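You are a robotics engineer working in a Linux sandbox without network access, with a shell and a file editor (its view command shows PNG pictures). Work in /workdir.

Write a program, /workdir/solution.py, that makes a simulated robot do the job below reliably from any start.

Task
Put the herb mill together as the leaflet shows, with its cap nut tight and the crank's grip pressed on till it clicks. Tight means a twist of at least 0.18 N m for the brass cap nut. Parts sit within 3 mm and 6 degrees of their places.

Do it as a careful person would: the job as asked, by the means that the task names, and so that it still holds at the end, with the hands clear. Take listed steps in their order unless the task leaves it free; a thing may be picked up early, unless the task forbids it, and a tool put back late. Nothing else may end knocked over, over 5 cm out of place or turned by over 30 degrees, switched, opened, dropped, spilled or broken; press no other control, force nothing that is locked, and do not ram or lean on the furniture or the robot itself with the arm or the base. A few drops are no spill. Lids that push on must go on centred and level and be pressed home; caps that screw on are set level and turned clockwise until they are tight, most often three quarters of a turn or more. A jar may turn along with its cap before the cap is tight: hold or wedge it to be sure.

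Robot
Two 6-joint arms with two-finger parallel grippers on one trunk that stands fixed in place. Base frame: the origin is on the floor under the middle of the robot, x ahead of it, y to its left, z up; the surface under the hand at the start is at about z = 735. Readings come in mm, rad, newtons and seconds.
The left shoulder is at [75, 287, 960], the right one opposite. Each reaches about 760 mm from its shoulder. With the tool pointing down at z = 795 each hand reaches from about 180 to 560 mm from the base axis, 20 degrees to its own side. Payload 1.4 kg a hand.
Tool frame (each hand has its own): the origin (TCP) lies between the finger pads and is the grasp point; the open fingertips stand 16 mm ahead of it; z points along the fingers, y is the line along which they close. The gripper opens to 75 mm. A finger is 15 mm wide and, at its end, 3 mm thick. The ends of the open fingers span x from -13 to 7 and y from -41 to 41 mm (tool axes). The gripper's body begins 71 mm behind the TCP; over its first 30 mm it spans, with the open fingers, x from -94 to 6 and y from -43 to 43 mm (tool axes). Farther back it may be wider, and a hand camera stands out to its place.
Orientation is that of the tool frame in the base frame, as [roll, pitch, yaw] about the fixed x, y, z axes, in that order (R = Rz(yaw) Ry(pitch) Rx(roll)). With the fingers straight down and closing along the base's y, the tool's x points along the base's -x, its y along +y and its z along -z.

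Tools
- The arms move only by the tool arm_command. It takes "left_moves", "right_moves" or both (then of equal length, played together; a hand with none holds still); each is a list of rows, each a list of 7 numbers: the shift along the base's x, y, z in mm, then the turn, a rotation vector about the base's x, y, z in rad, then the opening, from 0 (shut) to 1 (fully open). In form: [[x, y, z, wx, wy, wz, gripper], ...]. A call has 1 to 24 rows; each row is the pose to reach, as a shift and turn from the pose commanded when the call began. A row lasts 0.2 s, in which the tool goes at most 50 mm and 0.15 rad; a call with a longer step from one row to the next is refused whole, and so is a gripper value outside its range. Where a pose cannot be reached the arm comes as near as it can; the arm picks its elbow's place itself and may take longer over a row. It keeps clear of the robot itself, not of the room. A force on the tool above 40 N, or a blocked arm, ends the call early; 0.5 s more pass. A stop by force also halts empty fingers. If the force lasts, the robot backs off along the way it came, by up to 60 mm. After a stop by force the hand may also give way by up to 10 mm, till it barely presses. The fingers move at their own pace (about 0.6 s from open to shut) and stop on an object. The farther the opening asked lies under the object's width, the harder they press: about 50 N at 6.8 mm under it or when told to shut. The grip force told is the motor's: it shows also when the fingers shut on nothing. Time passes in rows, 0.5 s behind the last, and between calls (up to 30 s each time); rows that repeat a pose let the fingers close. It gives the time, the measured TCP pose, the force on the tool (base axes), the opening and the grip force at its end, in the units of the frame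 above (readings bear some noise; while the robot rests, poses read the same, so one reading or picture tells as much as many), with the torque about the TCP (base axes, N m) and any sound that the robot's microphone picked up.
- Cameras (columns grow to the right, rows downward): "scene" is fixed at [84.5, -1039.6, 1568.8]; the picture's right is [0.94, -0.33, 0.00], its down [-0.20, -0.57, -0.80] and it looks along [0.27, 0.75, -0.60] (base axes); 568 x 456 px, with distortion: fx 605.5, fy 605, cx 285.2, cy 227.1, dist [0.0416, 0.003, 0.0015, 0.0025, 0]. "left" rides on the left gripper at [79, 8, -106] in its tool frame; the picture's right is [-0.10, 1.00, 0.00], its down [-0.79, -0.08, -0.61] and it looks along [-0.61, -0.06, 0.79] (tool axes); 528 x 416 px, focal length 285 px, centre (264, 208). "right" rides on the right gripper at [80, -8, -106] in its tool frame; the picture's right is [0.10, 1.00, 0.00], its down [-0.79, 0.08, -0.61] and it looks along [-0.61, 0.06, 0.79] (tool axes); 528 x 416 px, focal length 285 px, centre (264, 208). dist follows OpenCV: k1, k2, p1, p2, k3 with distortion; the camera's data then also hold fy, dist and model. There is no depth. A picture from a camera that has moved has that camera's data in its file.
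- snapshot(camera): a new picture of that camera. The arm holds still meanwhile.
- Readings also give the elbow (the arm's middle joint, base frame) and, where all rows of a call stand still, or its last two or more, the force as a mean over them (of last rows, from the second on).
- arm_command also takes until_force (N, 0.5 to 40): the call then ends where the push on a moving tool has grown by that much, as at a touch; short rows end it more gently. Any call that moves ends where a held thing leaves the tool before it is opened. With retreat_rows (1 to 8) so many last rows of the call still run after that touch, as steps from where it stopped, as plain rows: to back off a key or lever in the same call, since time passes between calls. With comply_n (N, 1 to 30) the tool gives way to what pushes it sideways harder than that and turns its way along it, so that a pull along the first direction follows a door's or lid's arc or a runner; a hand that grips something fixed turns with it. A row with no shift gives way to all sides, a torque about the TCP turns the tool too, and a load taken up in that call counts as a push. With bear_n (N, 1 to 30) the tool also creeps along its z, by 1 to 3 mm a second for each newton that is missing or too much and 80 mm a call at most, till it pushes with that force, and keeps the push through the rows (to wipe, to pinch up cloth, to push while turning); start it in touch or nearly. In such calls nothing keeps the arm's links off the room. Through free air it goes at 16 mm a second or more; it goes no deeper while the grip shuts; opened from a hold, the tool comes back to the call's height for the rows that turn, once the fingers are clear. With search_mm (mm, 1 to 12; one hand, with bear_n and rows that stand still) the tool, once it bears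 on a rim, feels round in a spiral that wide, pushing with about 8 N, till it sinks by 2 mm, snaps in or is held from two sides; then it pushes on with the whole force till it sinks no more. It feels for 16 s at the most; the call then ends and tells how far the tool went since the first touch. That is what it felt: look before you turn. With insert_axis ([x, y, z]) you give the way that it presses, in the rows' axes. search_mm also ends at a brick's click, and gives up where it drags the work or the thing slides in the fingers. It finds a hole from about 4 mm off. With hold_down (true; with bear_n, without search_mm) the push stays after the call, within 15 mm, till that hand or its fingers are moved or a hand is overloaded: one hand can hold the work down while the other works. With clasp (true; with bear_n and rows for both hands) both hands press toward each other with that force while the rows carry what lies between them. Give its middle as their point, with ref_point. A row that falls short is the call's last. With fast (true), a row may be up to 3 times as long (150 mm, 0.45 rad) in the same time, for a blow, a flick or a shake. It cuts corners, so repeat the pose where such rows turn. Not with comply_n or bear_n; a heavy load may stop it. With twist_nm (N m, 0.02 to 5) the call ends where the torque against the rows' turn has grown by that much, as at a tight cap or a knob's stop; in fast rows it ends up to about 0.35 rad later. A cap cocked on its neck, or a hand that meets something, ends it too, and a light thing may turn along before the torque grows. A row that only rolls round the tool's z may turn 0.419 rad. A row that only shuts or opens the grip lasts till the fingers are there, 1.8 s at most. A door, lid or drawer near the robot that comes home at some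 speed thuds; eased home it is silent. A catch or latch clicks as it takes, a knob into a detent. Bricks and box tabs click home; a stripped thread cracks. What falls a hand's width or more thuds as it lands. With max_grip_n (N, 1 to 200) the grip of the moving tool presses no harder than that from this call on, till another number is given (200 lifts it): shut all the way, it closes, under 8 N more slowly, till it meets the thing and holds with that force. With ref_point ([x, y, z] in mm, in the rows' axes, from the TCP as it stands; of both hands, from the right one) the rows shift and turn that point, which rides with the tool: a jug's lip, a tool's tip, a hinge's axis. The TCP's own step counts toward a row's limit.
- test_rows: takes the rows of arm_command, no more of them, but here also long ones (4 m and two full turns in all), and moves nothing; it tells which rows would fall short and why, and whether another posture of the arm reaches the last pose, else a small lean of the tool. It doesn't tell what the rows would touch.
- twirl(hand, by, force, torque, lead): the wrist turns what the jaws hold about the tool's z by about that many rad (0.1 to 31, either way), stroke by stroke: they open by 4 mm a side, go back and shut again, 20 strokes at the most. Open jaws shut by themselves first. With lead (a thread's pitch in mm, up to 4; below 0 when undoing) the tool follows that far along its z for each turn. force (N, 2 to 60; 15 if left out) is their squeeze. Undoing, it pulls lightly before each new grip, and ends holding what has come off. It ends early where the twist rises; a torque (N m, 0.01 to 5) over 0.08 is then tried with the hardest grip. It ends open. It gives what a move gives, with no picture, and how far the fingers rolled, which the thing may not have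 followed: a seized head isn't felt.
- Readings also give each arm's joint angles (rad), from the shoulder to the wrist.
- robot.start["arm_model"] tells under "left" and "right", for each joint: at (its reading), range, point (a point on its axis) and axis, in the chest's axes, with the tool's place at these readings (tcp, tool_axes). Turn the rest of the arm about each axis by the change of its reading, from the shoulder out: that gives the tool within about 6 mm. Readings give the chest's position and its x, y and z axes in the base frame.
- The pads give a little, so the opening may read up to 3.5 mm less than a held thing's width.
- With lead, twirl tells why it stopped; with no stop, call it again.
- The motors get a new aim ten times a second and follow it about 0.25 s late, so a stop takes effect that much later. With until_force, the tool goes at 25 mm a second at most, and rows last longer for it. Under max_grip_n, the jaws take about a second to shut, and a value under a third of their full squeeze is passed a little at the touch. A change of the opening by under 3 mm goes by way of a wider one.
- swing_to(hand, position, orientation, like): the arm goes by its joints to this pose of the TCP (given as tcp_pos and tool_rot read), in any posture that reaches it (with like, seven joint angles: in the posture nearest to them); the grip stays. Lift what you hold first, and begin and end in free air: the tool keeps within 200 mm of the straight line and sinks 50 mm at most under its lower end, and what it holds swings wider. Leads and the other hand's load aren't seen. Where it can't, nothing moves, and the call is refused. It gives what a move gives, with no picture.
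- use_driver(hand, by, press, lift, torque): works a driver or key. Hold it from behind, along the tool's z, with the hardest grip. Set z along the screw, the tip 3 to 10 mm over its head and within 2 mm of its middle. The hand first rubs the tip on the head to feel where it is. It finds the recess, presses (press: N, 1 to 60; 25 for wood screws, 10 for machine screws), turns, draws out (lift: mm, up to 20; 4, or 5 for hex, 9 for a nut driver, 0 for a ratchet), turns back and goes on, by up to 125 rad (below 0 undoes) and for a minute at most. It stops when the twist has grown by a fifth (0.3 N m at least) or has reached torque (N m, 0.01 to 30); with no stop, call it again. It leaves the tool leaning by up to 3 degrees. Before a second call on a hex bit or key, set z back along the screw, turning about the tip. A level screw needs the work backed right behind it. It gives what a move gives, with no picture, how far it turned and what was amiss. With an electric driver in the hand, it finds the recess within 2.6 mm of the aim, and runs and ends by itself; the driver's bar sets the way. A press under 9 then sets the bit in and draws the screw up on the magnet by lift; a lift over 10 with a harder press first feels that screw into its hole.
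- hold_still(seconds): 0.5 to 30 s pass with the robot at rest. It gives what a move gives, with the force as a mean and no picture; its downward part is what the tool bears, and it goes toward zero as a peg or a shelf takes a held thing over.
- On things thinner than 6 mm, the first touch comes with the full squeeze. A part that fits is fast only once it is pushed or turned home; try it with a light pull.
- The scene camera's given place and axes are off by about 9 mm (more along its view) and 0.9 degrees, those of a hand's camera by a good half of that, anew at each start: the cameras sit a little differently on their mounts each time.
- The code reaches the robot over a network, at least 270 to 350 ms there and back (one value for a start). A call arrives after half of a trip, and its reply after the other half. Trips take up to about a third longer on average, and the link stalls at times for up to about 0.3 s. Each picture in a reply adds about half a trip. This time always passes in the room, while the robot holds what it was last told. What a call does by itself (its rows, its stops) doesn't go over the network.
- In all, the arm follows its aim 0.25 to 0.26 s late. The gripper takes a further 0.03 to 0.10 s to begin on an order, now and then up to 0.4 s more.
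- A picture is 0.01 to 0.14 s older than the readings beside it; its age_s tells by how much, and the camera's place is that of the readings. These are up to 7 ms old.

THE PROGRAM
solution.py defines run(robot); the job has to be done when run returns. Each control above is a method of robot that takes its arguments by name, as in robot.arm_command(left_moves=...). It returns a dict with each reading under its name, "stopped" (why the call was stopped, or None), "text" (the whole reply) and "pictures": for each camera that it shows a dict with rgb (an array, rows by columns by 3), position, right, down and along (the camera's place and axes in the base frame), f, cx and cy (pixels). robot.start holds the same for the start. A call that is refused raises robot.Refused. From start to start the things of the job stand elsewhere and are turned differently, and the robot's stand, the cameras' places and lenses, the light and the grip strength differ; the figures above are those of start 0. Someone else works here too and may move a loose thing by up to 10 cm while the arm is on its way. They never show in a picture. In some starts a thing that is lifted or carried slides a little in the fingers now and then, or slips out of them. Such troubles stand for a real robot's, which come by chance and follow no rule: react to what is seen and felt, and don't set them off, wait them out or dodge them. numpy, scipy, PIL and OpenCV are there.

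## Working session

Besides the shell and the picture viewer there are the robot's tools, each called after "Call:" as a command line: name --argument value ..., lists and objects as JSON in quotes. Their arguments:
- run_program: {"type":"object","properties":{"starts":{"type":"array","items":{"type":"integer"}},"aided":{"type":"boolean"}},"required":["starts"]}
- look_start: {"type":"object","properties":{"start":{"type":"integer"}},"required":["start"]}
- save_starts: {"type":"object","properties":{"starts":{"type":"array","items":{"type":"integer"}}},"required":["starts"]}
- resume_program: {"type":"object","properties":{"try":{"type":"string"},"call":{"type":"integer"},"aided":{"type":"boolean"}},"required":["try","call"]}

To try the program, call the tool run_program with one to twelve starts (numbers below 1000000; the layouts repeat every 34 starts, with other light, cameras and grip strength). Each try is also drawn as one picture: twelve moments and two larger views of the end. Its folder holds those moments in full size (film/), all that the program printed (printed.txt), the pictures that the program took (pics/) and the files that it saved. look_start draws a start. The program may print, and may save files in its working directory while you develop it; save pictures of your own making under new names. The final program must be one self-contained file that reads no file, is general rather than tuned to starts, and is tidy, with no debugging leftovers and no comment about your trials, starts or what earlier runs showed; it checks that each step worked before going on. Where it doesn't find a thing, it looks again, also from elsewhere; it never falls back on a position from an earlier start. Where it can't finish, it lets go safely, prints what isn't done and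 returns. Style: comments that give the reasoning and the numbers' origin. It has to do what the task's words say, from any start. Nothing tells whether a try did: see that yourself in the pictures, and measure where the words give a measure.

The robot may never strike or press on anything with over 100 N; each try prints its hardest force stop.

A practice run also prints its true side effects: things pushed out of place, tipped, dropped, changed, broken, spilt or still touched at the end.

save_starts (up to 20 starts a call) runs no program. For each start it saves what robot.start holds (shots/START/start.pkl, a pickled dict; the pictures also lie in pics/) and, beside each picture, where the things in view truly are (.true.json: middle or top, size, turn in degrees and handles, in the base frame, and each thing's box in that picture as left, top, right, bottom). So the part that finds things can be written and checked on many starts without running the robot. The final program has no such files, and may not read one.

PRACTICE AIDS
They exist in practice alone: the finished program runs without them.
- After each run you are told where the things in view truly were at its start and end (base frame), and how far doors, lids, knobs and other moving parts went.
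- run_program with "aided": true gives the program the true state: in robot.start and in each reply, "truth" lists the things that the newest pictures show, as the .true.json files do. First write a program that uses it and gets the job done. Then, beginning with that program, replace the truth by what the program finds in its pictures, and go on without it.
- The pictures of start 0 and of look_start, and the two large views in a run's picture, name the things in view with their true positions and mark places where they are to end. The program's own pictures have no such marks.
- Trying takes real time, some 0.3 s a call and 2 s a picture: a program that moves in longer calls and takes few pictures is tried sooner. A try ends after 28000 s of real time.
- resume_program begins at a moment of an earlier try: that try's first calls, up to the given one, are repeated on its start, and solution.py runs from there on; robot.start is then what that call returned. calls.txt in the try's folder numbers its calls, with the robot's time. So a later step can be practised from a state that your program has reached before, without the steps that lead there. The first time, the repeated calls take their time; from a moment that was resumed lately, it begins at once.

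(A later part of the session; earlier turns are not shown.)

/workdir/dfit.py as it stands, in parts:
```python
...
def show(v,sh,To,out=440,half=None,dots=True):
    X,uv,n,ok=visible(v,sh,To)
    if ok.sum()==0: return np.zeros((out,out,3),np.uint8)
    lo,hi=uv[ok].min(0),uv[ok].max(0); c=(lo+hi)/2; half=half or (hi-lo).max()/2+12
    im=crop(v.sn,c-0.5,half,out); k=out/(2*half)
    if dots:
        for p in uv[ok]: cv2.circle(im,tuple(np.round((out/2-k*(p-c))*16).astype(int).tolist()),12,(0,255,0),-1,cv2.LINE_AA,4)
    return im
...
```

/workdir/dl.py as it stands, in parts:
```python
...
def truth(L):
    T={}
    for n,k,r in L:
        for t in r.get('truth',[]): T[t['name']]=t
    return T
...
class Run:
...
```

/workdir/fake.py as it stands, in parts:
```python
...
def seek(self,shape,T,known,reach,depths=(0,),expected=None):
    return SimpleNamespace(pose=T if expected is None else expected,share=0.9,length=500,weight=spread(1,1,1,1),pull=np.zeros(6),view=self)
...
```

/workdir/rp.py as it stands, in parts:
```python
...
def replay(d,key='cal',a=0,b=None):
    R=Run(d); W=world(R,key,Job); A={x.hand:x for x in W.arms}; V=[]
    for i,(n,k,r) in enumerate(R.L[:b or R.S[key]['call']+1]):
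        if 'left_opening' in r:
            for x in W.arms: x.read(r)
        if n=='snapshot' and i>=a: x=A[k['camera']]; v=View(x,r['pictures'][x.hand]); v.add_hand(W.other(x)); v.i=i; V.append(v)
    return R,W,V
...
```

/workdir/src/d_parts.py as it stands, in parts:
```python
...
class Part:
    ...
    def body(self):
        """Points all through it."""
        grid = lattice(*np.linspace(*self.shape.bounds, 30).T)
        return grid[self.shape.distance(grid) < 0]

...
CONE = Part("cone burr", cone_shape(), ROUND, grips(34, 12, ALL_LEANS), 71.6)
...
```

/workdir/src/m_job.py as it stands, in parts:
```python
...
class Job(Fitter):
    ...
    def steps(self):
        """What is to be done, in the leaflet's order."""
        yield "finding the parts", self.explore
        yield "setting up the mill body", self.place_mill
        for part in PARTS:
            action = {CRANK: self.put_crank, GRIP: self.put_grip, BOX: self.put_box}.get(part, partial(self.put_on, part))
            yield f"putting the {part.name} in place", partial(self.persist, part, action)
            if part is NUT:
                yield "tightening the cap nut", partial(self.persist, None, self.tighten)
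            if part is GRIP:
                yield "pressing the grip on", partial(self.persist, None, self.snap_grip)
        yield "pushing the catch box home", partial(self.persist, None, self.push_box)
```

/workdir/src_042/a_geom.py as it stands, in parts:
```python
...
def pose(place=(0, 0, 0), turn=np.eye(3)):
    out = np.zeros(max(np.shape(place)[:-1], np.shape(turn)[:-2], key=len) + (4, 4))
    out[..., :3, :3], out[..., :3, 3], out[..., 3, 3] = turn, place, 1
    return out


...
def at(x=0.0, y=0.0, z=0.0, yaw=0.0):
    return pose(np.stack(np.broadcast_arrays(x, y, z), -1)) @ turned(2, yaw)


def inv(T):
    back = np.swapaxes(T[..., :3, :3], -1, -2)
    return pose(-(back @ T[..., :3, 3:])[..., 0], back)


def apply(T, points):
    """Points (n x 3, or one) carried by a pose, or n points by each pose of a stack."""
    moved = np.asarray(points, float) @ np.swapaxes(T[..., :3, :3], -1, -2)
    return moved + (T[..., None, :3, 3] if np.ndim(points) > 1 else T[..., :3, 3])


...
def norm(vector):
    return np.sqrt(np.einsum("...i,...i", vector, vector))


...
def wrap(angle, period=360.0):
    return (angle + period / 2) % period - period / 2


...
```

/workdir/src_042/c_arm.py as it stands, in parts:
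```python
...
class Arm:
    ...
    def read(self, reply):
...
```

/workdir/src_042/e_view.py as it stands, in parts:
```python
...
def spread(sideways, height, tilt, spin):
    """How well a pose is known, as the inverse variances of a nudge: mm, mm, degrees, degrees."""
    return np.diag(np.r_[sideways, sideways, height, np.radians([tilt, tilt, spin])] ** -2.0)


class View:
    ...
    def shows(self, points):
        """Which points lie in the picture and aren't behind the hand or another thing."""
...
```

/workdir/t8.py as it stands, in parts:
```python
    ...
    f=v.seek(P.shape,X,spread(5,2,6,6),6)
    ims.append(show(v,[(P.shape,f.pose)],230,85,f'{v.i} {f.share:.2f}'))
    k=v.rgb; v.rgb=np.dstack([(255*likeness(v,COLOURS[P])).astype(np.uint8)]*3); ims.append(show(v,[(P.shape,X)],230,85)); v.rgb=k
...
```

```bash
cd /workdir && cat log.sh; for s in 37 58 60 55 44; do echo == $s; grep -E "tight\?|snapped|squeezed|END|sits\? (crank|brass cap|catch)|pushed" runs/043_start$s/say.txt | cut -c1-420; done
```

```text
# log.sh dirglob from-pattern width [grep -v pattern]
for d in $1; do echo "#### $d"; cat $d/say.txt | sed 's/array//g; s/np.float64//g; s/, \+/,/g; s/\[ \+/[/g; s/  \+/ /g; s/(.TRUE.,(/T/g' | sed -n "/${2:-.}/,\$p" | grep -v "${4:-zzzz}" | cut -c1-${3:-200}; done
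== 37
[522 1184/129] sits? crank 0.84 0.09 [-0.8 -0.3  0.1  1.1 -2.3  0.1] ('TRUE', array([36.1, -0.9, -5.5]), -1.0, 15)
[610 1406/160] sits? brass cap nut 0.90 0.17 [ 0.2  0.9  0.2  1.7 -1.6  0. ] ('TRUE', array([1.4, 0. , 6.2]), -161.0, 1)
[928 2560/220] tight? [0.57, 0.33, 0.4] 0 {'body': 85, 'rank': 90} [-0.1  0.4  0.7 -0.2  1.2 -0. ] ('TRUE', array([1.4, 0. , 0.2]), 79.0, 1) ('TRUE', array([34.1, -3.1,  1.5]), -5.0, 1)
[930 2564/222] sits? brass cap nut 0.80 -0.16 [-0.5  0.3 -0.2 -2.1  2.5  0. ] ('TRUE', array([1.4, 0. , 0.2]), 79.0, 1)
[984 2696/244] sits? crank grip 1.00 1.03 [ 0.1 -1.8  1.  -0.4  0.6 -0. ] ('TRUE', array([70.3, -6.7,  0.6]), -178.0, 2)
[984 2696/244] snapped? True
[1046 2876/275] sits? catch box 0.64 -1.32 [-0.3  1.3 -0.6  2.1 -0.3 -0. ] ('TRUE', array([ -0.8, -78.6,  -0.8]), -1.0, 4)
[1048 2885/276] pushed -47.00 -47.08 [-1.2  0.8  1.3]
[1050 2892/276] pushed -29.08 -29.70 [-3.   0.9  2.2]
[1052 2899/276] pushed -11.70 -11.47 [-2.   0.7  0.9]
[1054 2906/276] pushed 6.53 -2.51 [-4.7  4.5  1.7]
[1056 2915/276] pushed 10 -2.24 [-5.8  3.7  1.9]
[1062 2936/282] sits? catch box 0.72 1.53 [-0.5 -1.5  0.2 -1.   0.7  0. ] ('TRUE', array([  0.1, -21.9,  -0.8]), 0.0, 0)
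[1064 2943/282] END ('creen', (array([0., 0., 0.]), -62.0, 0)) (' burr', (array([ 0. ,  0. , -0.2]), -3.0, 0)) (' burr', (array([1.4, 0. , 0.7]), -9.0, 2)) ('opper', (array([ 0.7, -0.7, -0. ]), 110.0, 0)) ('r lid', (array([ 1.4,  0. , -0.2]), -31.0, 0)) ('pacer', (array([1.4, 0. , 0.2]), 148.0, 0)) ('crank', (array([35.5, -3. ,  0.5]), -5.0, 2)) ('p nut', (array([2.8, 0.1, 0.2]), 79.0, 2)) (' grip', (array([70.3, -6.
== 58
[577 1245/156] sits? crank 0.82 0.55 [ 1.1 -0.9  0.6 -1.8 -0.7 -0.2] ('TRUE', array([34.6, -3.3, -4.5]), -5.0, 14)
[608 1327/167] sits? brass cap nut 0.84 -0.26 [-0.4  0.6 -0.3  0.1  1.6 -0. ] ('TRUE', array([-0.7, -0.7,  6.2]), -68.0, 0)
[802 2021/193] tight? [0.74, 0.67, 0.6] 0 {'body': 84, 'rank': 89} [-0.7 -0.4  1.  -1.6 -0.6  0. ] ('TRUE', array([1.5, 1.4, 0.2]), -176.0, 1) ('TRUE', array([34.6, -3.3,  1.5]), -8.0, 1)
[804 2026/196] sits? brass cap nut 0.76 -0.49 [ 0.7  1.4 -0.5 -0.6  3.   0. ] ('TRUE', array([1.5, 1.4, 0.2]), -176.0, 1)
[1036 2632/264] sits? crank grip 0.63 -1.63 [-1.2  1.2 -1.6 -1.8 -1.9 -0. ] ('TRUE', array([71.2, -8.9, -0.4]), -147.0, 2)
[1036 2632/264] snapped? True
[1093 2817/295] sits? catch box 0.62 1.34 [-0.2 -1.3  1.7  0.1  1.4  0. ] ('TRUE', array([  0.1, -79.2,  -0.8]), 2.0, 4)
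[1095 2826/296] pushed -47.00 -47.81 [-0.6  2.8 -0.8]
[1097 2838/296] pushed -29.81 -33.95 [0.9 4.2 0.1]
[1099 2849/296] pushed -15.95 -17.48 [ 2.   1.9 -2. ]
[1101 2861/296] pushed 0.52 -1.07 [ 1.   3.5 -2.8]
[1103 2875/296] pushed 10 6.03 [ 0.3  4.2 -2.5]
[1109 2895/302] sits? catch box 0.83 1.42 [ 0.3 -1.4  1.2 -0.5  0.8  0. ] ('TRUE', array([ -0.1, -21.9,  -0.8]), 1.0, 0)
[1111 2902/302] END ('creen', (array([ 1.4, -0. ,  0. ]), 176.0, 0)) (' burr', (array([ 0.7,  0.7, -0.2]), -2.0, 0)) (' burr', (array([ 0.7, -0.7,  0.7]), 85.0, 0)) ('opper', (array([ 0.7,  0.7, -0. ]), -30.0, 0)) ('r lid', (array([ 2.1,  0.6, -0.2]), 130.0, 0)) ('pacer', (array([2.1, 0.6, 0.2]), -50.0, 0)) ('crank', (array([35.2, -4.1,  0.5]), -8.0, 2)) ('p nut', (array([3.6, 0.6, 0.2]), -176.0, 2)) (' grip', (array
== 60
[495 1240/158] sits? crank 0.72 0.02 [ 0.3 -0.2  0.  -2.1 -0.1 -0.3] ('TRUE', array([35.8, -0.5, -5.5]), -2.0, 15)
[553 1371/177] sits? brass cap nut 0.86 0.46 [ 0.7 -0.5  0.5 -2.1 -3.  -0. ] ('TRUE', array([2.4, 2.1, 6.2]), -133.0, 2)
[749 2054/204] tight? [0.55, 0.6, 0.56] 0 {'body': 83, 'rank': 74} [-0.3  0.1  0.7 -0.1 -1.3  0. ] ('TRUE', array([3.2, 1.6, 0.2]), 143.0, 2) ('TRUE', array([35.3, -0.8,  0.5]), -5.0, 2)
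[751 2060/206] sits? brass cap nut 0.78 -0.23 [ 0.7  0.8 -0.2 -2.4  4.1 -0. ] ('TRUE', array([3.2, 1.6, 0.2]), 143.0, 2)
[820 2223/233] sits? crank grip 0.91 1.13 [ 0.2  0.1  1.1 -1.   0.1  0. ] ('TRUE', array([71.1, -2.9, -0.4]), 110.0, 2)
[820 2223/233] snapped? True
[884 2405/264] sits? catch box 0.74 -0.37 [-0.9  0.4  0.4  1.1  0.3 -0. ] ('TRUE', array([ -0.7, -79.3,  -0.8]), 1.0, 4)
[886 2414/264] pushed -47.00 -49.66 [-0.1  4.4  0.9]
[888 2423/264] pushed -31.66 -31.90 [ 1.4  2.6 -1.1]
[890 2430/264] pushed -13.90 -13.92 [ 1.8  2.9 -1.9]
[892 2436/264] pushed 4.08 -2.10 [-0.2  3.6 -0.9]
[894 2444/264] pushed 10 -1.82 [-2.7  5.7  3.4]
[900 2461/271] sits? catch box 0.85 1.02 [-0.1 -1.   1.4 -0.8  0.3  0. ] ('TRUE', array([  0.5, -21.1,  -0.8]), 0.0, 0)
[902 2467/271] END ('creen', (array([0., 0., 0.]), 107.0, 0)) (' burr', (array([ 0.5,  0.9, -0.2]), -1.0, 0)) (' burr', (array([ 2.2, -0.1,  0.7]), -14.0, 2)) ('opper', (array([ 1.9,  1.2, -0. ]), -1.0, 0)) ('r lid', (array([ 2.7,  0.7, -0.2]), -8.0, 0)) ('pacer', (array([2.7, 0.7, 0.2]), -44.0, 0)) ('crank', (array([37.1, -1.8,  0.5]), -4.0, 2)) ('p nut', (array([4.1, 1.1, 0.2]), 145.0, 2)) (' grip', (array([72.8, -
== 55
[627 1567/170] sits? crank 0.91 0.86 [ 0.8  0.2  0.9  1.  -4.   0.1] ('TRUE', array([35.5,  0.2, -4.5]), 0.0, 14)
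[727 1828/203] sits? brass cap nut 0.83 -0.36 [-0.2 -0.6 -0.4  0.3 -0.1 -0. ] ('TRUE', array([0. , 0. , 6.2]), 108.0, 0)
[932 2526/233] tight? [0.84, 0.74, 0.67] 0 {'body': 94, 'rank': 95} [-0.  -0.5  1.2  0.6  0.7  0. ] ('TRUE', array([4.1, 1. , 0.2]), 4.0, 2) ('TRUE', array([36.1, -2.5,  0.5]), -5.0, 2)
[934 2532/236] sits? brass cap nut 0.84 -0.04 [-0.8  0.2 -0.  -2.2 -1.4  0. ] ('TRUE', array([4.1, 1. , 0.2]), 4.0, 2)
[1007 2684/259] sits? crank grip 0.83 1.47 [ 1.7 -0.4  1.5  1.2  0.7  0. ] ('TRUE', array([71.8, -5.9, -0.4]), 61.0, 3)
[1007 2684/259] snapped? True
[1073 2863/291] sits? catch box 0.63 -0.89 [ 0.7  0.9 -0.3  1.2  0.5  0. ] ('TRUE', array([  1.7, -76.5,  -0.8]), 3.0, 4)
[1075 2873/292] pushed -47.00 -47.15 [-1.6  0.4 -1.2]
[1077 2880/292] pushed -29.15 -29.81 [-2.9 -0.4  0.5]
[1079 2887/292] pushed -11.81 -10.96 [-3.6  0.3  1.2]
[1081 2894/292] pushed 7.04 1.79 [-4.   2.3  1.5]
[1083 2900/292] pushed 10 1.60 [-3.4  2.5  0.2]
[1089 2918/297] sits? catch box 0.86 1.08 [ 0.9 -1.1  0.9 -2.   0.   0. ] ('TRUE', array([  0.6, -21.6,  -0.8]), 0.0, 0)
[1091 2926/298] END ('creen', (array([0., 0., 0.]), -5.0, 0)) (' burr', (array([ 0. ,  0. , -0.2]), -1.0, 0)) (' burr', (array([1.4, 0.3, 0.7]), -98.0, 3)) ('opper', (array([ 1.4,  0.3, -0. ]), 134.0, 0)) ('r lid', (array([ 1.9,  1.2, -0.2]), 144.0, 0)) ('pacer', (array([2.8, 0.6, 0.2]), 75.0, 0)) ('crank', (array([36.1, -2.5,  0.5]), -6.0, 3)) ('p nut', (array([4.1, 1. , 0.2]), 3.0, 3)) (' grip', (array([71.2, -6.8,
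== 44
[521 1203/146] sits? crank 0.92 0.69 [ 0.5 -0.6  0.7  0.5  0.3  0.1] ('TRUE', array([36. , -1.3, -5.5]), -1.0, 14)
[566 1304/159] sits? brass cap nut 0.83 0.01 [ 0.5 -1.   0.  -0.5 -2.   0. ] ('TRUE', array([2.1, 0.7, 6.2]), -137.0, 1)
[813 2102/199] tight? [0.7, 0.76, 0.81] 0 {'body': 100, 'rank': 85} [-0.1 -0.8  1.5 -0.9 -0.9 -0. ] ('TRUE', array([2.1, 0.7, 0.2]), 97.0, 1) ('TRUE', array([34.6, -2.7,  1.5]), -5.0, 1)
[815 2108/203] sits? brass cap nut 0.88 -0.40 [-0.8  0.3 -0.4  0.6  2.4  0. ] ('TRUE', array([2.1, 0.7, 0.2]), 97.0, 1)
[867 2243/221] sits? crank grip 0.71 -0.46 [-1.5 -0.7 -0.5  0.6 -0.3  0. ] ('TRUE', array([70.6, -5.5,  0.6]), 35.0, 2)
[867 2243/221] snapped? True
[934 2425/251] sits? catch box 0.70 0.58 [-0.  -0.6  0.6  0.6  0.8  0. ] ('TRUE', array([  1.4, -79.2,  -0.8]), 2.0, 4)
[936 2434/252] pushed -47.00 -50.34 [-3.3  2.6  2.7]
[938 2442/252] pushed -32.34 -44.03 [-4.3  8.   3.5]
[940 2452/252] pushed -26.03 -24.93 [-1.3  2.6  1. ]
[942 2463/252] pushed -6.93 -6.36 [-2.8  1.4  1.2]
[944 2474/252] pushed 10 6.64 [-3.8  4.6  1.5]
[950 2491/258] sits? catch box 0.82 0.87 [ 1.  -0.9  1.3  1.   0.1 -0. ] ('TRUE', array([  0.3, -24.8,  -0.8]), 2.0, 0)
[952 2497/258] END ('creen', (array([-0.7, -0.7,  0. ]), -78.0, 0)) (' burr', (array([ 0. ,  0. , -0.2]), 0.0, 0)) (' burr', (array([ 1.4, -0. ,  0.7]), -100.0, 2)) ('opper', (array([ 0.,  0., -0.]), 40.0, 0)) ('r lid', (array([ 1.4, -0. , -0.2]), -3.0, 0)) ('pacer', (array([ 1.4, -0. ,  0.2]), -139.0, 0)) ('crank', (array([35.3, -3.4,  0.5]), -5.0, 2)) ('p nut', (array([ 2.8, -0. ,  0.2]), 97.0, 2)) (' grip', (array
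```

```bash
cd /workdir && cat tr.py dl.py | head -70; for s in 37 55 44; do sh log.sh runs/043_start$s 'STEP putting the crank grip' 220 | sed -n '1,/STEP putting the catch/p'; done
```

```text
import sys
exec(open('dl.py').read())
R=Run(sys.argv[1]); a,b=int(sys.argv[2]),int(sys.argv[3]); names=sys.argv[4:]
for i in range(a,b+1):
    n,k,r=R.L[i]
    if n=='snapshot': print(i,'snap',k['camera'],[(t['name'][-5:],t['centre'],t['yaw'],t['tilt']) for t in r.get('truth',[]) if any(w in t['name'] for w in names)])
    elif 'refused' in r: print(i,r)
    else:
        h='left' if 'left_moves' in k or k.get('hand')=='left' else 'right'
        print(i,n[:5],h,len(k.get(h+'_moves',[])),np.round(r[h+'_tcp_pos']),np.degrees(r[h+'_tool_rot']).round(),r[h+'_opening'],r[h+'_force'],r.get('heard',''))
import glob,os
for f in sorted(glob.glob('/workdir/src/*.py')): exec(compile(open(f).read(),f,'exec'))
from dv import load,snaps,mos
import pickle,time
BYNAME={p.name:p for p in PARTS+[MILL]}
def truth(L):
    T={}
    for n,k,r in L:
        for t in r.get('truth',[]): T[t['name']]=t
    return T
def tpose(t):
    P=BYNAME[t['name']]; T=at(*t['centre'],t['yaw'])
    return T@pose(-P.middle)
def views(L):
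    A={h:Arm(SimpleNamespace(start=L[0][2]),h) for h in BASES}; out=[]
    for i,(n,k,r) in enumerate(L):
        if 'left_opening' in r:
            for a in A.values(): a.read(r)
        if n=='snapshot' and k['camera']!='scene':
            v=View(A[k['camera']],r['pictures'][k['camera']]); v.tag=k.get('tag',''); v.i=i; out.append(v)
    return A,out
def show(v,items,out=400,half=None,text='',gamma=0.7):
    U=[v.project(apply(T,v.outline(sh,T)[0])) for sh,T in items]
    if len(U[0])==0: c=v.centre; half=264
    else: lo,hi=U[0].min(0),U[0].max(0); c=(lo+hi)/2; half=half or (hi-lo).max()/2+12
    k=out/(2*half); M=np.array([[-k,0,out/2+k*(c[0]-0.5)],[0,-k,out/2+k*(c[1]-0.5)]])
    im=cv2.warpAffine(np.ascontiguousarray(v.rgb[:,:,::-1]),M,(out,out),flags=cv2.INTER_CUBIC); im=(255*(im/255.)**gamma).astype(np.uint8)
    for u,col in zip(U,[(0,255,0),(255,255,0),(255,0,255),(0,128,255)]*5):
        for p in u: cv2.circle(im,tuple(np.round((out/2-k*(p-c))*16).astype(int).tolist()),10,col,-1,cv2.LINE_AA,4)
    cv2.putText(im,text,(4,14),0,0.5,(0,255,255),1); return im

ALL={p.name:p for p in globals().values() if isinstance(p,Part)}
class Run:
    def __init__(s,d):
        d=sorted(glob.glob(d))[-1]; s.d=d; s.L=load(d); s.N,s.S=pickle.load(open(d+'/notes.pkl','rb'))
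    def view(s,i):
        n,k,r=s.L[i]; h=k['camera']; st=s.L[0][2]
        a=Arm(SimpleNamespace(start={**st,'pictures':{h:r['pictures'][h]}}),h)
        a.read([x[2] for x in s.L[:i] if 'left_opening' in x[2]][-1])
        ns=[n for n in s.N if n['i']==i]
        if ns: a.errors,a.mount,a.motor=ns[0]['errors'],ns[0]['mount'],ns[0]['motor']
        v=View(a,r['pictures'][h]); v.notes=ns; (vars(v).update(camera=ns[-1]['camera'],tool=ns[-1]['tool']) if ns and 'camera' in ns[-1] else 0); v.truth={t['name']:t for t in r.get('truth',[])}; v.i=i; return v
    def draw(s,i,part=None,half=None,out=420,plain=False,gamma=0.7):
        v=s.view(i); U=[]
        for n in v.notes:
            v.blockers=[(ALL[b].shape,B) for b,B in n['blockers']]; U.append((n['part'],v.project(apply(n['pose'],v.outline(ALL[n['part']].shape,n['pose'])[0])),n))
        sel=[u for u in U if part is None or part in u[0]]
        if sel: n=sel[0][2]; u=v.project(apply(n['pose'],ALL[n['part']].shape.cloud)); u=np.clip(u,0,[528,416]); c=(u.min(0)+u.max(0))/2; half=half or np.ptp(u,axis=0).max()/2+15
        else: c=v.centre; half=half or 264
        k=out/(2*half); M=np.array([[-k,0,out/2+k*(c[0]-0.5)],[0,-k,out/2+k*(c[1]-0.5)]])
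        im=cv2.warpAffine(np.ascontiguousarray(v.rgb[:,:,::-1]),M,(out,out),flags=cv2.INTER_CUBIC); im=(255*(im/255.)**gamma).astype(np.uint8)
        if not plain:
            for (_,u,_),col in zip(U,[(0,255,0),(255,255,0),(255,0,255),(0,128,255)]*5):
                for p in u: cv2.circle(im,tuple(np.round((out/2-k*(p-c))*16).astype(int).tolist()),8,col,-1,cv2.LINE_AA,4)
        cv2.putText(im,f"{i} "+' '.join(f"{u[2]['share']:.2f}" for u in U),(4,14),0,0.5,(0,255,255),1); return im

def world(R,key,cls=None):
    st=R.S[key]; L=R.L; last=[r for n,k,r in L[:st['call']+1] if 'left_opening' in r][-1]
    start={**last,'pictures':L[0][2]['pictures']}
    for p in start['pictures'].values(): p.setdefault('rgb',None)
#### runs/043_start37
[930 2564/222] STEP putting the crank grip in place
[930 2565/223] == crank grip right lean 20 final True 3.12 [342.5 40. 913.4]
[934 2572/224] found off by [-1. 0.2 -0.6 -0.1 0.2 0. ]
[939 2578/224] crept right [0. 0. 7.8 0. 5. -4. ]
[943 2582/224] crept right [0. 0. -2.7 -8. 0. 0. ]
[944 2584/224] crept right [0. 0. -6.1 4.6 0. 0. ]
[946 2586/224] crept right [0. 0. 9.4 -3.2 0. 0. ]
[950 2591/224] took [2.3 -1. 1.8 -0.3 0.4 -0. ] 26.30
[952 2593/224] lifted 0.9160346 [-0.1 -0. -0.1 -0. 0.1 0. ]
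[961 2617/230] aim [3.7 -4.4 32.3 -2. -0.6] 5.21 {'body': 76,'rank': 79,'grip': 90} T[64.6,-6.9,33.6]),-177.0,1)
[964 2624/233] aim [1.8 -1.6 23.8 -0.9 -0. ] 2.14 {'body': 79,'rank': 74,'grip': 91} T[67.5,-6.8,25.6]),-177.0,1)
[966 2628/233] crept right [0. 0. -10.8 0. 0. 0. ]
[970 2636/235] aim [0.6 -0.7 26.9 -1.2 0.1] 0.50 {'body': 80,'rank': 75,'grip': 91} T[68.9,-6.8,28.6]),-177.0,0)
[973 2651/235] !! arm_command None ['heard: snap']
[975 2659/238] pressed [-0.3 -1.5 -1.3 0.4 -0.9 -0. ] [0.4 -0.9 6. ] {'body': 84,'rank': 76,'grip': 89} T[69.6,-6.1,0.6]),-178.0,1)
[984 2696/244] sits? crank grip 1.00 1.03 [0.1 -1.8 1. -0.4 0.6 -0. ] T[70.3,-6.7,0.6]),-178.0,2)
[984 2696/244] STEP pressing the grip on
[984 2696/244] snapped? True
[984 2696/244] STEP putting the catch box in place
#### runs/043_start55
[934 2532/236] STEP putting the crank grip in place
[934 2533/237] == crank grip right lean 40 final True 5.70 [366.2 168.2 911.8]
[938 2540/237] found off by [0.5 0.1 -2.3 -0.2 0.4 0. ]
[940 2542/237] TROUBLE the crank grip is not where it was 
[949 2551/238] seen crank grip 0.87 (([543.8,-383.5,751.4]),0,0) ('TRUE',[557.0,-366.0,753.0],157.0,0)
[953 2557/239] seen crank grip 0.88 (([543.6,-383.6,751.8]),0,0) ('TRUE',[557.0,-366.0,753.0],157.0,0)
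[953 2557/240] == crank grip right lean 40 final True 5.70 [366.2 168.2 911.8]
[955 2560/240] found off by [0.4 -1. -1.9 -0.2 0.4 0. ]
[961 2567/240] crept right [0. 0. -11.4 0. 0. 0. ]
[964 2572/240] crept right [0. 0. -6.3 13.2 0. 0. ]
[965 2573/240] crept right [0. 0. -9.4 4.3 2.3 0. ]
[967 2575/240] crept right [0. 0. 6.2 0. 0. -3.5]
[970 2579/240] crept right [0. 0. 0. 6.8 0. 0. ]
[972 2581/240] took [0.1 0. -0.5 0.2 -1.4 0.2] 26.10
[974 2584/240] lifted 0.8091603 [-0.5 0.3 -0.3 -0. -0.6 0.1]
[983 2608/246] aim [2.6 1.2 27.6 -0.7 0.4] 3.06 {'body': 83,'rank': 87,'grip': 91} T[76.5,-7.7,26.6]),60.0,4)
[984 2611/246] crept right [0. 0. 7.3 0. 0. 0. ]
[987 2618/249] aim [0.7 -1.2 26.7 -2. 0.5] 0.81 {'body': 90,'rank': 89,'grip': 85} T[74.8,-6.7,25.6]),59.0,5)
[990 2624/249] crept right [0. 0. 10. 0. 0. -2.]
[993 2630/251] aim [0.2 -0.3 26.4 -1.1 0.9] 0.38 {'body': 91,'rank': 91,'grip': 85} T[75.4,-5.8,25.6]),60.0,4)
[996 2647/251] !! arm_command None ['heard: snap']
[998 2653/253] pressed [0.3 -2.2 0.3 0.2 0.5 0. ] [-2.4 -4.2 2.3] {'body': 92,'rank': 89} T[73.1,-5.6,-1.4]),60.0,4)
[1007 2684/259] sits? crank grip 0.83 1.47 [1.7 -0.4 1.5 1.2 0.7 0. ] T[71.8,-5.9,-0.4]),61.0,3)
[1007 2684/259] STEP pressing the grip on
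[1007 2684/259] snapped? True
[1007 2684/259] STEP putting the catch box in place
#### runs/043_start44
[815 2108/203] STEP putting the crank grip in place
[815 2109/204] == crank grip right lean -20 final True 3.99 [355.8 77.5 914.2]
[819 2119/204] found off by [2.5 -0.1 4.8 0. 0. -0. ]
[831 2133/205] took [-0. 0.3 -0.3 0.1 0.4 0.1] 26.10
[833 2136/205] lifted 0.9657203 [-0.1 -0.3 -0. 0. -0.2 0. ]
[843 2161/209] aim [-3.7 -0.6 23.6 -0.8 1.1] 3.48 {'body': 90,'rank': 84,'grip': 84} T[67.8,-4. ,24.6]),34.0,3)
[844 2164/209] crept right [0. 0. 8.2 0. 0. 0. ]
[847 2170/211] aim [-0.1 -0.6 22.5 -0. 0.2] 0.67 {'body': 93,'rank': 84,'grip': 88} T[70.6,-5.5,22.6]),34.0,2)
[853 2182/213] aim [0.2 -0.3 22.7 0.8 0.5] 0.53 {'body': 89,'rank': 85,'grip': 88} T[71.3,-6.2,22.6]),34.0,2)
[856 2200/213] !! arm_command None ['heard: snap']
[858 2210/216] pressed [-1.3 -2.3 0.6 -0.3 -0.2 0. ] [6.1 4.8 7.7] {'body': 92,'rank': 97,'grip': 89} T[70.6,-6.9,0.6]),34.0,2)
[867 2243/221] sits? crank grip 0.71 -0.46 [-1.5 -0.7 -0.5 0.6 -0.3 0. ] T[70.6,-5.5,0.6]),35.0,2)
[867 2243/221] STEP pressing the grip on
[867 2243/221] snapped? True
[867 2243/221] STEP putting the catch box in place
```

```bash
cd /workdir && export OPENBLAS_NUM_THREADS=1; cat > /tmp/a.py <<'E'
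import sys
exec(open('/workdir/dl.py').read())
np.set_printoptions(precision=1,suppress=True,linewidth=200)
for run,a,b in (('043_start37',973,984),('043_start55',996,1007),('043_start44',856,867)):
    R=Run('runs/'+run); T=truth(R.L[:a]); m=T['mill body']; M=at(*m['centre'][:2],744,m['yaw']); print(run)
    for i in range(a,b+1):
        n,k,r=R.L[i]
        if n=='snapshot':
            tt={t['name']:t for t in r.get('truth',[])}
            s=' '.join(f"{nm[-5:]} {apply(inv(M),np.array(tt[nm]['centre']))} y{wrap(tt[nm]['yaw']-m['yaw']):.0f} t{tt[nm]['tilt']}" for nm in ('crank grip','crank','brass cap nut') if nm in tt)
            ns=[x for x in R.N if x['i']==i]; mm=[x for x in ns if x['part']=='mill body']
            e=' '.join(f"{x['part'][-5:]} {apply(inv(mm[0]['pose']),x['pose'][:3,3])} {x['share']:.2f}" for x in ns if x['part'] in('crank grip','brass cap nut')) [:90] if mm else ''
            print(i,k['camera'][0],s,'|',e)
        else:
            h='left' if 'left_moves' in k or k.get('hand')=='left' else 'right'
            print(i,h,len(k.get(h+'_moves',[])),'cmd',apply(inv(pose(turn=M[:3,:3])),np.array(k[h+'_moves'][-1][:3])) if h+'_moves' in k else '','tcp',apply(inv(M),np.array(r[h+'_tcp_pos'])),r[h+'_opening'],r[h+'_force'])
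E
python3 /tmp/a.py
```

```text
043_start37
973 right 7 cmd [  1.3  -5.8 -19.7] tcp [ 77.5  -2.  199.8] 26.3 [0.4, -0.9, 6.0]
974 r  grip [ 69.6  -6.1 187. ] y-178 t1 crank [ 35.5  -3.  175. ] y-5 t1 p nut [  2.8   0.1 181. ] y79 t1 | p nut [  0.8  -0.8 171.5] 0.83
975 l  grip [ 69.6  -6.1 187. ] y-178 t1 crank [ 34.8  -3.7 175. ] y-5 t1 p nut [  2.1  -0.6 181. ] y79 t1 | p nut [  1.7   0.3 170.3] 0.82  grip [ 70.4  -4.8 166.8] 0.90
976 right 2 cmd [-3.7  4.4 17.5] tcp [ 75.6   0.2 201.8] 26.3 [-0.4, 0.1, 0.2]
977 r  grip [ 67.4  -5.4 188. ] y-178 t1 crank [ 33.3  -2.4 176. ] y-5 t1 p nut [  0.7   0.7 181. ] y79 t1 | p nut [ -0.8   0.5 171.8] 0.85
978 l  grip [ 67.4  -5.4 188. ] y-178 t1 crank [ 33.3  -2.4 176. ] y-5 t1 p nut [  0.7   0.7 181. ] y79 t1 | p nut [ -0.3   0.7 171.1] 0.77  grip [ 68.4  -4.1 168.7] 0.86
979 right 6 cmd [2.2 7.6 3.4] tcp [ 75.9   3.1 201.7] 26.3 [1.9, 4.6, 2.0]
980 right 2 cmd [-3.6 -4.9 -1.5] tcp [ 75.9   2.1 201.7] 26.3 [-0.3, -1.0, -0.1]
981 right 2 cmd [0. 0. 0.] tcp [ 75.9   2.4 201.8] 38.3 [0.8, 0.2, 1.1]
982 right 8 cmd [-2.9 -0.1 30.7] tcp [ 71.    2.2 233.9] 38.3 [-3.6, -2.4, -2.3]
983 r  grip [ 70.3  -6.7 187. ] y-178 t2 crank [ 35.5  -3.  175. ] y-5 t2 p nut [  2.8   0.1 181. ] y79 t2 | p nut [  1.1  -1.2 171.5] 0.78
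984 l  grip [ 70.3  -6.7 187. ] y-178 t2 crank [ 35.5  -3.  175. ] y-5 t2 p nut [  2.8   0.1 181. ] y79 t2 | p nut [  2.    0.9 170.6] 0.79  grip [ 71.1  -3.3 170.2] 0.96  grip [ 71.3  -4.  168.3] 0.
043_start55
996 right 9 cmd [ -0.3   1.  -28. ] tcp [ 78.3 -14.6 205.2] 26.3 [-2.4, -4.2, 2.3]
997 r  grip [ 73.1  -5.6 185. ] y60 t4 crank [ 37.5  -2.2 174. ] y-6 t4 p nut [  6.    2.1 181. ] y3 t4 | p nut [  6.4   0.1 170.9] 0.00
998 l  grip [ 73.1  -5.6 185. ] y60 t4 crank [ 37.5  -2.2 174. ] y-6 t4 p nut [  6.    2.1 181. ] y3 t4 | p nut [  4.9   0.7 170.3] 0.77  grip [ 72.9  -5.  165.2] 0.96
999 right 2 cmd [-0.4 -3.7 16.1] tcp [ 78.7 -15.7 206.6] 26.3 [1.9, 6.4, 2.7]
1000 r  grip [ 73.1  -5.6 185. ] y60 t4 crank [ 37.5  -2.2 174. ] y-6 t4 p nut [  6.    2.1 181. ] y3 t4 | p nut [  6.    0.6 170.6] 0.00
1001 l  grip [ 73.1  -5.6 185. ] y60 t4 crank [ 37.5  -2.2 174. ] y-6 t4 p nut [  6.    2.1 181. ] y3 t4 | p nut [  4.8   1.2 170.2] 0.77  grip [ 72.8  -5.3 165.1] 0.96
1002 right 7 cmd [-3.4  8.8 10. ] tcp [ 77.2 -12.2 207.2] 26.3 [1.3, 4.8, -0.5]
1003 right 2 cmd [ 2.4 -6.5 -7.9] tcp [ 78.1 -14.  206.8] 26.3 [0.2, 0.7, 0.2]
1004 right 2 cmd [0. 0. 0.] tcp [ 78.  -13.6 206.9] 38.4 [0.7, 1.9, -0.8]
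1005 right 8 cmd [-0.1 -0.  25. ] tcp [ 76.2 -14.3 240.8] 38.4 [-1.4, -3.3, -1.3]
1006 r  grip [ 71.8  -5.9 186. ] y61 t3 crank [ 36.1  -2.5 175. ] y-5 t3 p nut [  4.1   1.  181. ] y4 t3 | p nut [  5.2   0.1 171.2] 0.68
1007 l  grip [ 71.8  -5.9 186. ] y61 t3 crank [ 36.1  -2.5 175. ] y-5 t3 p nut [  4.1   1.  181. ] y4 t3 | p nut [  4.2   0.5 170.4] 0.64  grip [ 74.7  -6.5 167.5] 0.71  grip [ 71.9  -5.  166.4] 0.
043_start44
856 right 8 cmd [  0.2   0.6 -21.6] tcp [ 70.8  -3.1 204.2] 26.1 [6.1, 4.8, 7.7]
857 r  grip [ 70.6  -6.9 187. ] y35 t2 crank [ 36.   -2.8 175. ] y-6 t2 p nut [  3.5   0.6 181. ] y95 t2 | p nut [  0.7   0.5 171.4] 0.64
858 l  grip [ 70.6  -6.9 187. ] y34 t2 crank [ 35.3  -3.4 175. ] y-6 t2 p nut [  3.5   0.6 181. ] y95 t2 | p nut [  2.3   0.6 171.8] 0.84  grip [ 69.9  -7.8 169.2] 0.90
859 right 2 cmd [ 0.8 -4.5 14.1] tcp [ 71.   -6.3 204.9] 26.3 [-2.0, -1.6, -3.6]
860 r  grip [ 70.6  -6.9 187. ] y34 t2 crank [ 35.3  -3.4 175. ] y-6 t2 p nut [  3.5   0.6 181. ] y95 t2 | p nut [  0.8   0.3 171.8] 0.72
861 l  grip [ 70.6  -6.9 187. ] y34 t2 crank [ 35.3  -3.4 175. ] y-6 t2 p nut [  3.5   0.6 181. ] y95 t2 | p nut [  2.1   0.  171.6] 0.85  grip [ 69.3  -8.6 169.3] 0.92
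862 right 7 cmd [ 2.  10.5 -6.1] tcp [ 71.4  -0.1 204.2] 26.3 [-3.5, -1.4, -2.0]
863 right 2 cmd [-1.4 -7.5  6.1] tcp [ 71.4  -2.1 204.6] 26.3 [-2.1, -0.8, 0.7]
864 right 2 cmd [0. 0. 0.] tcp [ 71.   -2.  204.7] 38.3 [2.2, 1.3, 0.5]
865 right 8 cmd [ 1.5 -0.4 35.4] tcp [ 72.8  -2.3 238. ] 38.3 [0.1, -0.1, -0.2]
866 r  grip [ 70.6  -5.5 187. ] y35 t2 crank [ 36.   -2.8 175. ] y-5 t2 p nut [  2.8  -0.  181. ] y96 t2 | p nut [  0.8   0.5 172.6] 0.79
867 l  grip [ 70.6  -5.5 187. ] y35 t2 crank [ 36.   -2.8 175. ] y-5 t2 p nut [  2.8  -0.  181. ] y96 t2 | p nut [  2.3   0.8 171.2] 0.85  grip [ 70.6  -5.1 170.7] 0.52  grip [ 70.6  -4.9 168.6] 0.
```

```bash
cd /workdir && cat src/e_view.py t4.py rp.py; sh log.sh runs/043_start52 . 200 | grep -i "cone" | head -20
```

```text
# ---------------------------------------------------------------------------
# Seeing: a shape's edges are laid over a picture and its pose is moved till they fit.
# ---------------------------------------------------------------------------

def spread(sideways, height, tilt, spin):
    """How well a pose is known, as the inverse variances of a nudge: mm, mm, degrees, degrees."""
    return np.diag(np.r_[sideways, sideways, height, np.radians([tilt, tilt, spin])] ** -2.0)


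class View:
    """A hand camera's picture, with the arm's readings at that time."""

    def __init__(self, arm, picture):
        self.arm, self.motor = arm, arm.motor
        self.rgb = np.asarray(picture["rgb"])
        self.focal, self.centre = picture["f"], np.array([picture["cx"], picture["cy"]])
        # The square root evens out the contrast between light and shade.
        self.image = cv2.GaussianBlur(np.sqrt(self.rgb.astype(np.float32)) * 16, (0, 0), 0.6)
        self.pieces = hand_pieces(arm.opening)
        self.blockers = []      # (shape, pose) of other things that may hide an edge
        self.update()

    def update(self):
        """Places the camera as the arm's calibration now has it."""
        self.tool = forward(self.arm.base, true_joints(self.motor, self.arm.errors))
        self.camera = self.tool @ self.arm.mount

    @property
    def eye(self):
        return self.camera[:3, 3]

    def project(self, points):
        local = apply(inv(self.camera), points)
        return self.centre + self.focal * local[..., :2] / np.maximum(local[..., 2:], 1)

    def ray(self, pixel):
        return unit(np.r_[(pixel - self.centre) / self.focal, 1]) @ self.camera[:3, :3].T

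    def shrunk(self, factor):
        """The same picture with fewer pixels, in which a rough guess of an outline still finds its edges."""
        small = copy.copy(self)
        small.rgb = small.image = cv2.resize(self.image, None, fx=1 / factor, fy=1 / factor, interpolation=cv2.INTER_AREA)
        small.focal, small.centre = self.focal / factor, self.centre / factor
        vars(small).pop("edge_maps", None)
        return small

    @cached_property
    def hulls(self):
        stand = apply(inv(self.tool), list(itertools.product(*STAND.T)))
        return [planes_of(piece) for piece in self.pieces + [stand]]

    def add_hand(self, arm):
        """The other hand hides things too."""
        self.hulls = self.hulls + [planes_of(apply(inv(self.tool) @ arm.tool, piece)) for piece in hand_pieces(arm.opening)]

    def shows(self, points):
        """Which points lie in the picture and aren't behind the hand or another thing."""
        pixels = self.project(points)
        shown = ((pixels > 4) & (pixels < np.array(self.rgb.shape[1::-1]) - 4)).all(-1)
        ends, eye = apply(inv(self.tool), points), self.arm.mount[:3, 3]
        for planes in self.hulls if shown.any() else ():
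            start, rate = planes[:, :3] @ eye + planes[:, 3] - 0.8, planes[:, :3] @ (ends[shown] - eye).T
            crossing = -start[:, None] / np.where(np.abs(rate) < 1e-9, 1e-9, rate)
            enter, leave = np.where(rate < 0, crossing, 0).max(0), np.where(rate >= 0, crossing, 1).min(0)
            shown[shown] = enter >= np.minimum(leave, 1)
        rays = unit(points - self.eye)
        for shape, T in self.blockers:
            way = T[:3, :3] @ shape.middle + T[:3, 3] - self.eye
            near = shown & (way @ way - (rays @ way) ** 2 < shape.radius ** 2)
            if near.any():
                back = inv(T)
                shown[near] = ~shape.hides(apply(back, points[near]), apply(back, self.eye))
        return shown

    @cached_property
    def tints(self):
        """Per pixel, the logarithms of red and of blue over green, which shade leaves alone, and of green."""
        return np.log(cv2.GaussianBlur(self.rgb.astype(np.float32), (0, 0), 0.8) + 4) @ np.float32([[1, 0, 0], [-1, -1, 1], [0, 1, 0]])

    @cached_property
    def busy(self):
        """Per pixel, how many edges are near (0 to 1)."""
        return np.minimum(cv2.GaussianBlur(self.edge_maps[::2, 64:-64, 64:-64].mean(0, dtype=np.float32), (0, 0), 5) / 30, 1)

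    def sample(self, image, points):
        """An image's values at those of the points that show, and which these are."""
        shown = self.shows(points)
        col, row = self.project(points[shown]).astype(int).T
        return image[row, col], shown

    def outline(self, shape, T, most=None):
        """A shape's visible edge points (in its own frame) and their planes' normals."""
        points, normals = shape.contour(apply(inv(T), self.eye), most)
        shown = self.shows(apply(T, points))
        return points[shown], normals[shown]

    def across(self, T, normals):
        return unit((normals @ T[:3, :3].T @ self.camera[:3, :3])[:, :2])

    def edges(self, pixels, across, reach):
        """Per point, how far along `across` the likeliest edge lies, and how clear it is (0 to 1)."""
        steps = np.arange(-reach - 1, reach + 1.01, 0.5)
        lines = pixels[:, None] + steps[:, None] * across[:, None] - 0.5
        strip = 0
        for aside in (-1, 0, 1):
            spots = (lines + aside * (across[:, ::-1] * [1, -1])[:, None]).astype(np.float32)
            strip = strip + cv2.remap(self.image, spots, None, cv2.INTER_CUBIC, borderMode=cv2.BORDER_REPLICATE) / 3
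        slope = norm(strip[:, 2:] - strip[:, :-2])
        before, here, after = slope[:, :-2], slope[:, 1:-1], slope[:, 2:]
        peak = (here >= before) & (here > after)
        offset = np.where(peak, steps[2:-2] + 0.25 * (before - after) / np.minimum(before - 2 * here + after, -1e-6), 0)
        clear = peak * here / (here + 8)
        best = np.arange(len(pixels)), (clear * np.exp(-0.5 * (offset / (0.6 * reach)) ** 2)).argmax(1)
        return offset[best], clear[best]

    @cached_property
    def edge_maps(self):
        """For 12 directions, how clearly an edge runs across that direction at each pixel."""
        gx, gy = cv2.Scharr(self.image, -1, 1, 0) / 32, cv2.Scharr(self.image, -1, 0, 1) / 32
        xx, xy, yy = (gx * gx).sum(2), (gx * gy).sum(2), (gy * gy).sum(2)
        slopes = [np.sqrt(np.maximum(xx * c * c + 2 * xy * c * s + yy * s * s, 0))
                  for c, s in [(float(np.cos(a)), float(np.sin(a))) for a in np.arange(12) * np.pi / 12]]
        maps = []
        for k in range(12):
            excess = np.maximum(slopes[k] - slopes[k - 6], 0)
            maps.append(np.pad(cv2.GaussianBlur(excess / (excess + 5) * 255, (0, 0), 1.0).astype(np.uint8), 64))
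        return np.array(maps)

    def slide(self, shape, T, reach):
        """Slides a shape's outline by up to `reach` pixels to where most edges lie under it.
        Gives the match (0 to 1) and the pose shifted across the line of sight."""
        points, normals = self.outline(shape, T, 200)
        if len(points) < 12:
            return 0.0, T
        pick = np.linspace(0, len(points) - 1, min(len(points), 160)).astype(int)
        pixels = self.project(apply(T, points[pick]))
        ways = np.round(heading(self.across(T, normals[pick])) / 15).astype(int) % 12
        total = np.zeros((2 * reach + 1,) * 2, np.float32)
        for (col, row), way in zip(pixels.astype(int) + 64 - reach, ways):
            total += self.edge_maps[way, row:row + 2 * reach + 1, col:col + 2 * reach + 1]
        row, col = np.unravel_index(total.argmax(), total.shape)
        middle = apply(T, points.mean(0))
        ray = self.ray(self.project(middle) + [col - reach, row - reach])
        return total.max() / 255 / len(pick), shifted(T, self.eye + ray * norm(middle - self.eye) - middle)

    def fit(self, shape, T, known, reaches=(4, 3, 2, 1.5, 1.5), expected=None):
        """Moves a pose till the shape's edges lie on those of the picture; `known` holds it near
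        the expected pose. Gives the pose, the share of the outline that fits, and what this
        picture alone says about a nudge from it (normal equations `weight`, `pull`)."""
        expected = T if expected is None else expected
        fit = SimpleNamespace(pose=T, share=0.0, length=0.0, weight=np.zeros((6, 6)), pull=np.zeros(6), view=self)
        stretch = 0.0
        for count, reach in enumerate(reaches):
            if count % 2 == 0:
                points, normals = self.outline(shape, fit.pose)
            if len(points) < 10:
                break
            placed, across = apply(fit.pose, points), self.across(fit.pose, normals)
            spokes = placed - placed.mean(0)
            placed = placed + stretch * spokes
            offset, clear = self.edges(self.project(placed), across, reach)
            local = apply(inv(self.camera), placed)
            scale = self.focal / local[:, 2:]
            slope = np.c_[across, -(across * local[:, :2]).sum(1) / local[:, 2]] * scale @ self.camera[:3, :3].T
            rows = np.c_[slope, np.cross(placed - fit.pose[:3, 3], slope), (slope * spokes).sum(1)]
            # Neighbouring points err alike: 8 pixels of outline count as one reading, good to 0.3 pixels.
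            span = shape.spacing * scale[:, 0]
            weights = clear / (1 + (offset / (0.3 * reach)) ** 2) * span / 8 / 0.3 ** 2
            weight, pull = (rows.T * weights) @ rows, (rows.T * weights) @ offset
            # Blur and glare make an outline up to 0.3 pixels too wide or narrow, so its size is
            # left a little free; otherwise it would be taken for a change in distance.
            stiffness = (0.002 + 0.25 / np.mean(norm(spokes) * scale[:, 0])) ** -2
            own, shared, rest = weight[6, 6] + stiffness, weight[6, :6], pull[6] - stiffness * stretch
            fit.weight, pull = weight[:6, :6] - np.outer(shared, shared) / own, pull[:6] - shared * rest / own
            step = np.linalg.solve(fit.weight + known, pull + known @ gap(expected, fit.pose))
            growth = (rest - shared @ step) / own
            fit.pose, fit.pull, stretch = nudged(fit.pose, step), pull - fit.weight @ step, stretch + growth
            fit.length = span.sum()
            fit.share = np.mean(np.minimum(clear / 0.4, 1) * (np.abs(offset - rows @ np.r_[step, growth]) < 0.7))
        return fit

    def seek(self, shape, T, known, reach, depths=(0,), expected=None):
        """Slides a shape to its likeliest place, at several distances, and fits it there. After a
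        short reach, a fit that stays near T is preferred."""
        points = apply(T, self.outline(shape, T)[0])
        large = len(points) and np.ptp(self.project(points), axis=0).max() > 200
        sight = unit(points.mean(0) - self.eye) if len(points) else UP
        slides = sorted((self.slide(shape, shifted(T, sight * far), reach) for far in depths), key=lambda found: -found[0])
        starts = [(start, 0) for _, start in slides[:2] if reach] + [(T, 0.06)] * (reach <= 10)
        reaches = (9, 7, 5, 4) * bool(large and reach > 10) + (4, 3, 3, 2, 2, 1.5, 1.5)
        fits = [(self.fit(shape, start, known, reaches, T if expected is None else expected), bonus) for start, bonus in starts]
        return max(fits, key=lambda found: found[0].share + found[1])[0]


exec(open('fs.py').read())
import sys
for name in sys.argv[1:] or NAMES:
    W,V,T=dataset(name); V=[v for v in V if v.tag=='survey']
    for a in W.arms: a.wood=wood_of([v for v in V if v.arm is a])
    b=W.things[BOARD]=find_board(W.arms,V); t=time.time()
    for v in V: v.update()
    for a in W.arms: a.table=table_of([v for v in V if v.arm is a],b)
    lf=W.things[LEAFLET]=find_leaflet(V,b)
    tb=T.get('mill work board'); G=at(*tb['centre'][:2],735,tb['yaw']+90)@inv(b.pose) if tb else np.eye(4); out=[]; tl=T.get('mill leaflet'); out.append(str(tl and ((G@lf.pose)[:2,3]-tl['centre'][:2]).round())+str(tl and round(yaw_of(G@lf.pose)-tl['yaw']-90)))
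    for P in COLOURS:
        r,X=search(W.room,V,P,P is CONE)
        if X is None: out.append(f'{P.name[-5:]} NONE'); continue
        W.things[P]=Thing(P,X); tr=T.get(P.name)
        
        s=f'{P.name[-4:]} {r*100:.0f}'
        if tr:
            e=norm(apply(G@X,P.middle)-tr['centre']); ey=wrap(yaw_of(G@X)-tr['yaw'],360/len(P.spins)) if len(P.spins)<3 else 0; et=tilt_of(X)-tr['tilt']
            if e>12 or abs(ey)>8 or abs(et)>8: s+=f' <<{e:.0f},{ey:.0f},{et:.0f}>>'
        else: s+=' ?'
        out.append(s)
    print(name,int(time.time()-t),' '.join(out),flush=True)
# replays the pictures of a run's exploration with its final calibration
exec(open('dl.py').read())
def replay(d,key='cal',a=0,b=None):
    R=Run(d); W=world(R,key,Job); A={x.hand:x for x in W.arms}; V=[]
    for i,(n,k,r) in enumerate(R.L[:b or R.S[key]['call']+1]):
        if 'left_opening' in r:
            for x in W.arms: x.read(r)
        if n=='snapshot' and i>=a: x=A[k['camera']]; v=View(x,r['pictures'][x.hand]); v.add_hand(W.other(x)); v.i=i; V.append(v)
    return R,W,V
def true_place(P): return ''
[33 117/27] seen cone burr 0.44 (([574.8,145.3,741.3]),12,97) ('TRUE',[575.0,150.0,745.0],95.0,97)
[74 233/49] seen cone burr 0.29 (([565.1,142.3,744.5]),9,97) ('TRUE',[575.0,150.0,745.0],95.0,97)
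[74 269/62] seen cone burr 0.31 (([681.6,27.5,747.1]),-63,94) ('TRUE',[575.0,150.0,745.0],95.0,97)
[219 562/86] STEP putting the cone burr in place
[219 562/86] TROUBLE no hand can take the cone burr where it lies 
[225 573/86] seen cone burr 0.00 False ('TRUE',[575.0,150.0,745.0],95.0,97)
[254 628/98] seen cone burr 0.43 (([571.7,141.4,741.5]),11,98) ('TRUE',[575.0,150.0,745.0],95.0,97)
[259 641/101] seen cone burr 0.45 (([572.4,142. ,741. ]),10,96) ('TRUE',[575.0,150.0,745.0],95.0,97)
[259 642/101] TROUBLE no hand can take the cone burr where it lies 
[268 671/110] seen cone burr 0.49 (([573.3,140. ,743. ]),8,95) ('TRUE',[575.0,150.0,745.0],95.0,97)
[272 684/113] seen cone burr 0.50 (([573. ,140.3,741.7]),10,95) ('TRUE',[575.0,150.0,745.0],95.0,97)
[272 684/113] TROUBLE no hand can take the cone burr where it lies 
[281 705/122] seen cone burr 0.47 (([571.3,142. ,741. ]),7,96) ('TRUE',[575.0,150.0,745.0],95.0,97)
[285 718/125] seen cone burr 0.33 (([568.5,142.9,743.4]),14,97) ('TRUE',[575.0,150.0,745.0],95.0,97)
[314 767/135] seen cone burr 0.41 (([570.8,141.6,742.3]),9,96) ('TRUE',[575.0,150.0,745.0],95.0,97)
[319 779/137] seen cone burr 0.37 (([572.2,141.3,742.5]),9,96) ('TRUE',[575.0,150.0,745.0],95.0,97)
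[319 780/137] TROUBLE no hand can take the cone burr where it lies 
[328 795/142] seen cone burr 0.49 (([574. ,136.2,741.5]),-5,95) ('TRUE',[575.0,150.0,745.0],95.0,97)
[332 803/144] seen cone burr 0.58 (([574.2,134.8,740.6]),-10,96) ('TRUE',[575.0,150.0,745.0],95.0,97)
[332 803/144] TROUBLE no hand can take the cone burr where it lies 
```

```bash
cd /workdir && export OPENBLAS_NUM_THREADS=1; cat > /tmp/a.py <<'E'
exec(open('/workdir/rp.py').read())
def say(*a): pass
def note(*a): pass
R,W,V=replay('runs/043_start52','setting up the mill body',0,332)
T=W.things[CONE].pose
from pickle import dump
T0=R.S['end']['things']['cone burr'] if 'end' in R.S else T
print(apply(T0,CONE.middle))
vs=[v for v in V if v.shows(apply(T0,CONE.body[::50])).mean()>0.7]
vs=sorted(vs,key=lambda v:norm(v.eye-T0[:3,3]))
print([(v.i,int(norm(v.eye-T0[:3,3]))) for v in vs])
ims=[]
for v in [x for x in vs if x.i<75][:3]+[x for x in vs if x.i>75][:3]:
    f=v.seek(CONE.shape,T0,spread(8,2,3,8),20)
    ims.append(show(v,[(CONE.shape,f.pose)],400,text=f'{v.i} {f.share:.2f}'))
cv2.imwrite('v/a.png',np.vstack([np.hstack(ims[:3]),np.hstack(ims[3:])]))
E
python3 /tmp/a.py
```

```text
[572.4 141.4 745.2]
[(272, 175), (270, 181), (283, 183), (257, 185), (285, 186), (259, 193), (330, 206), (319, 207), (45, 213), (317, 225), (92, 243), (119, 258), (281, 263), (277, 268), (279, 268), (126, 273), (264, 279), (268, 281), (266, 285), (326, 287), (324, 291), (328, 298), (40, 312), (52, 313), (38, 314), (128, 315), (219, 323), (214, 323), (209, 324), (204, 324), (201, 324), (198, 325), (47, 327), (176, 375), (171, 375), (165, 376), (157, 377), (154, 377), (50, 378), (295, 415), (235, 416), (293, 416), (233, 417), (14, 417), (10, 475), (231, 479), (291, 482), (16, 492), (250, 494), (310, 495), (29, 502), (299, 559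), (239, 560), (60, 575), (8, 578), (229, 582), (254, 624), (314, 626), (244, 710), (304, 711), (23, 714)]
```

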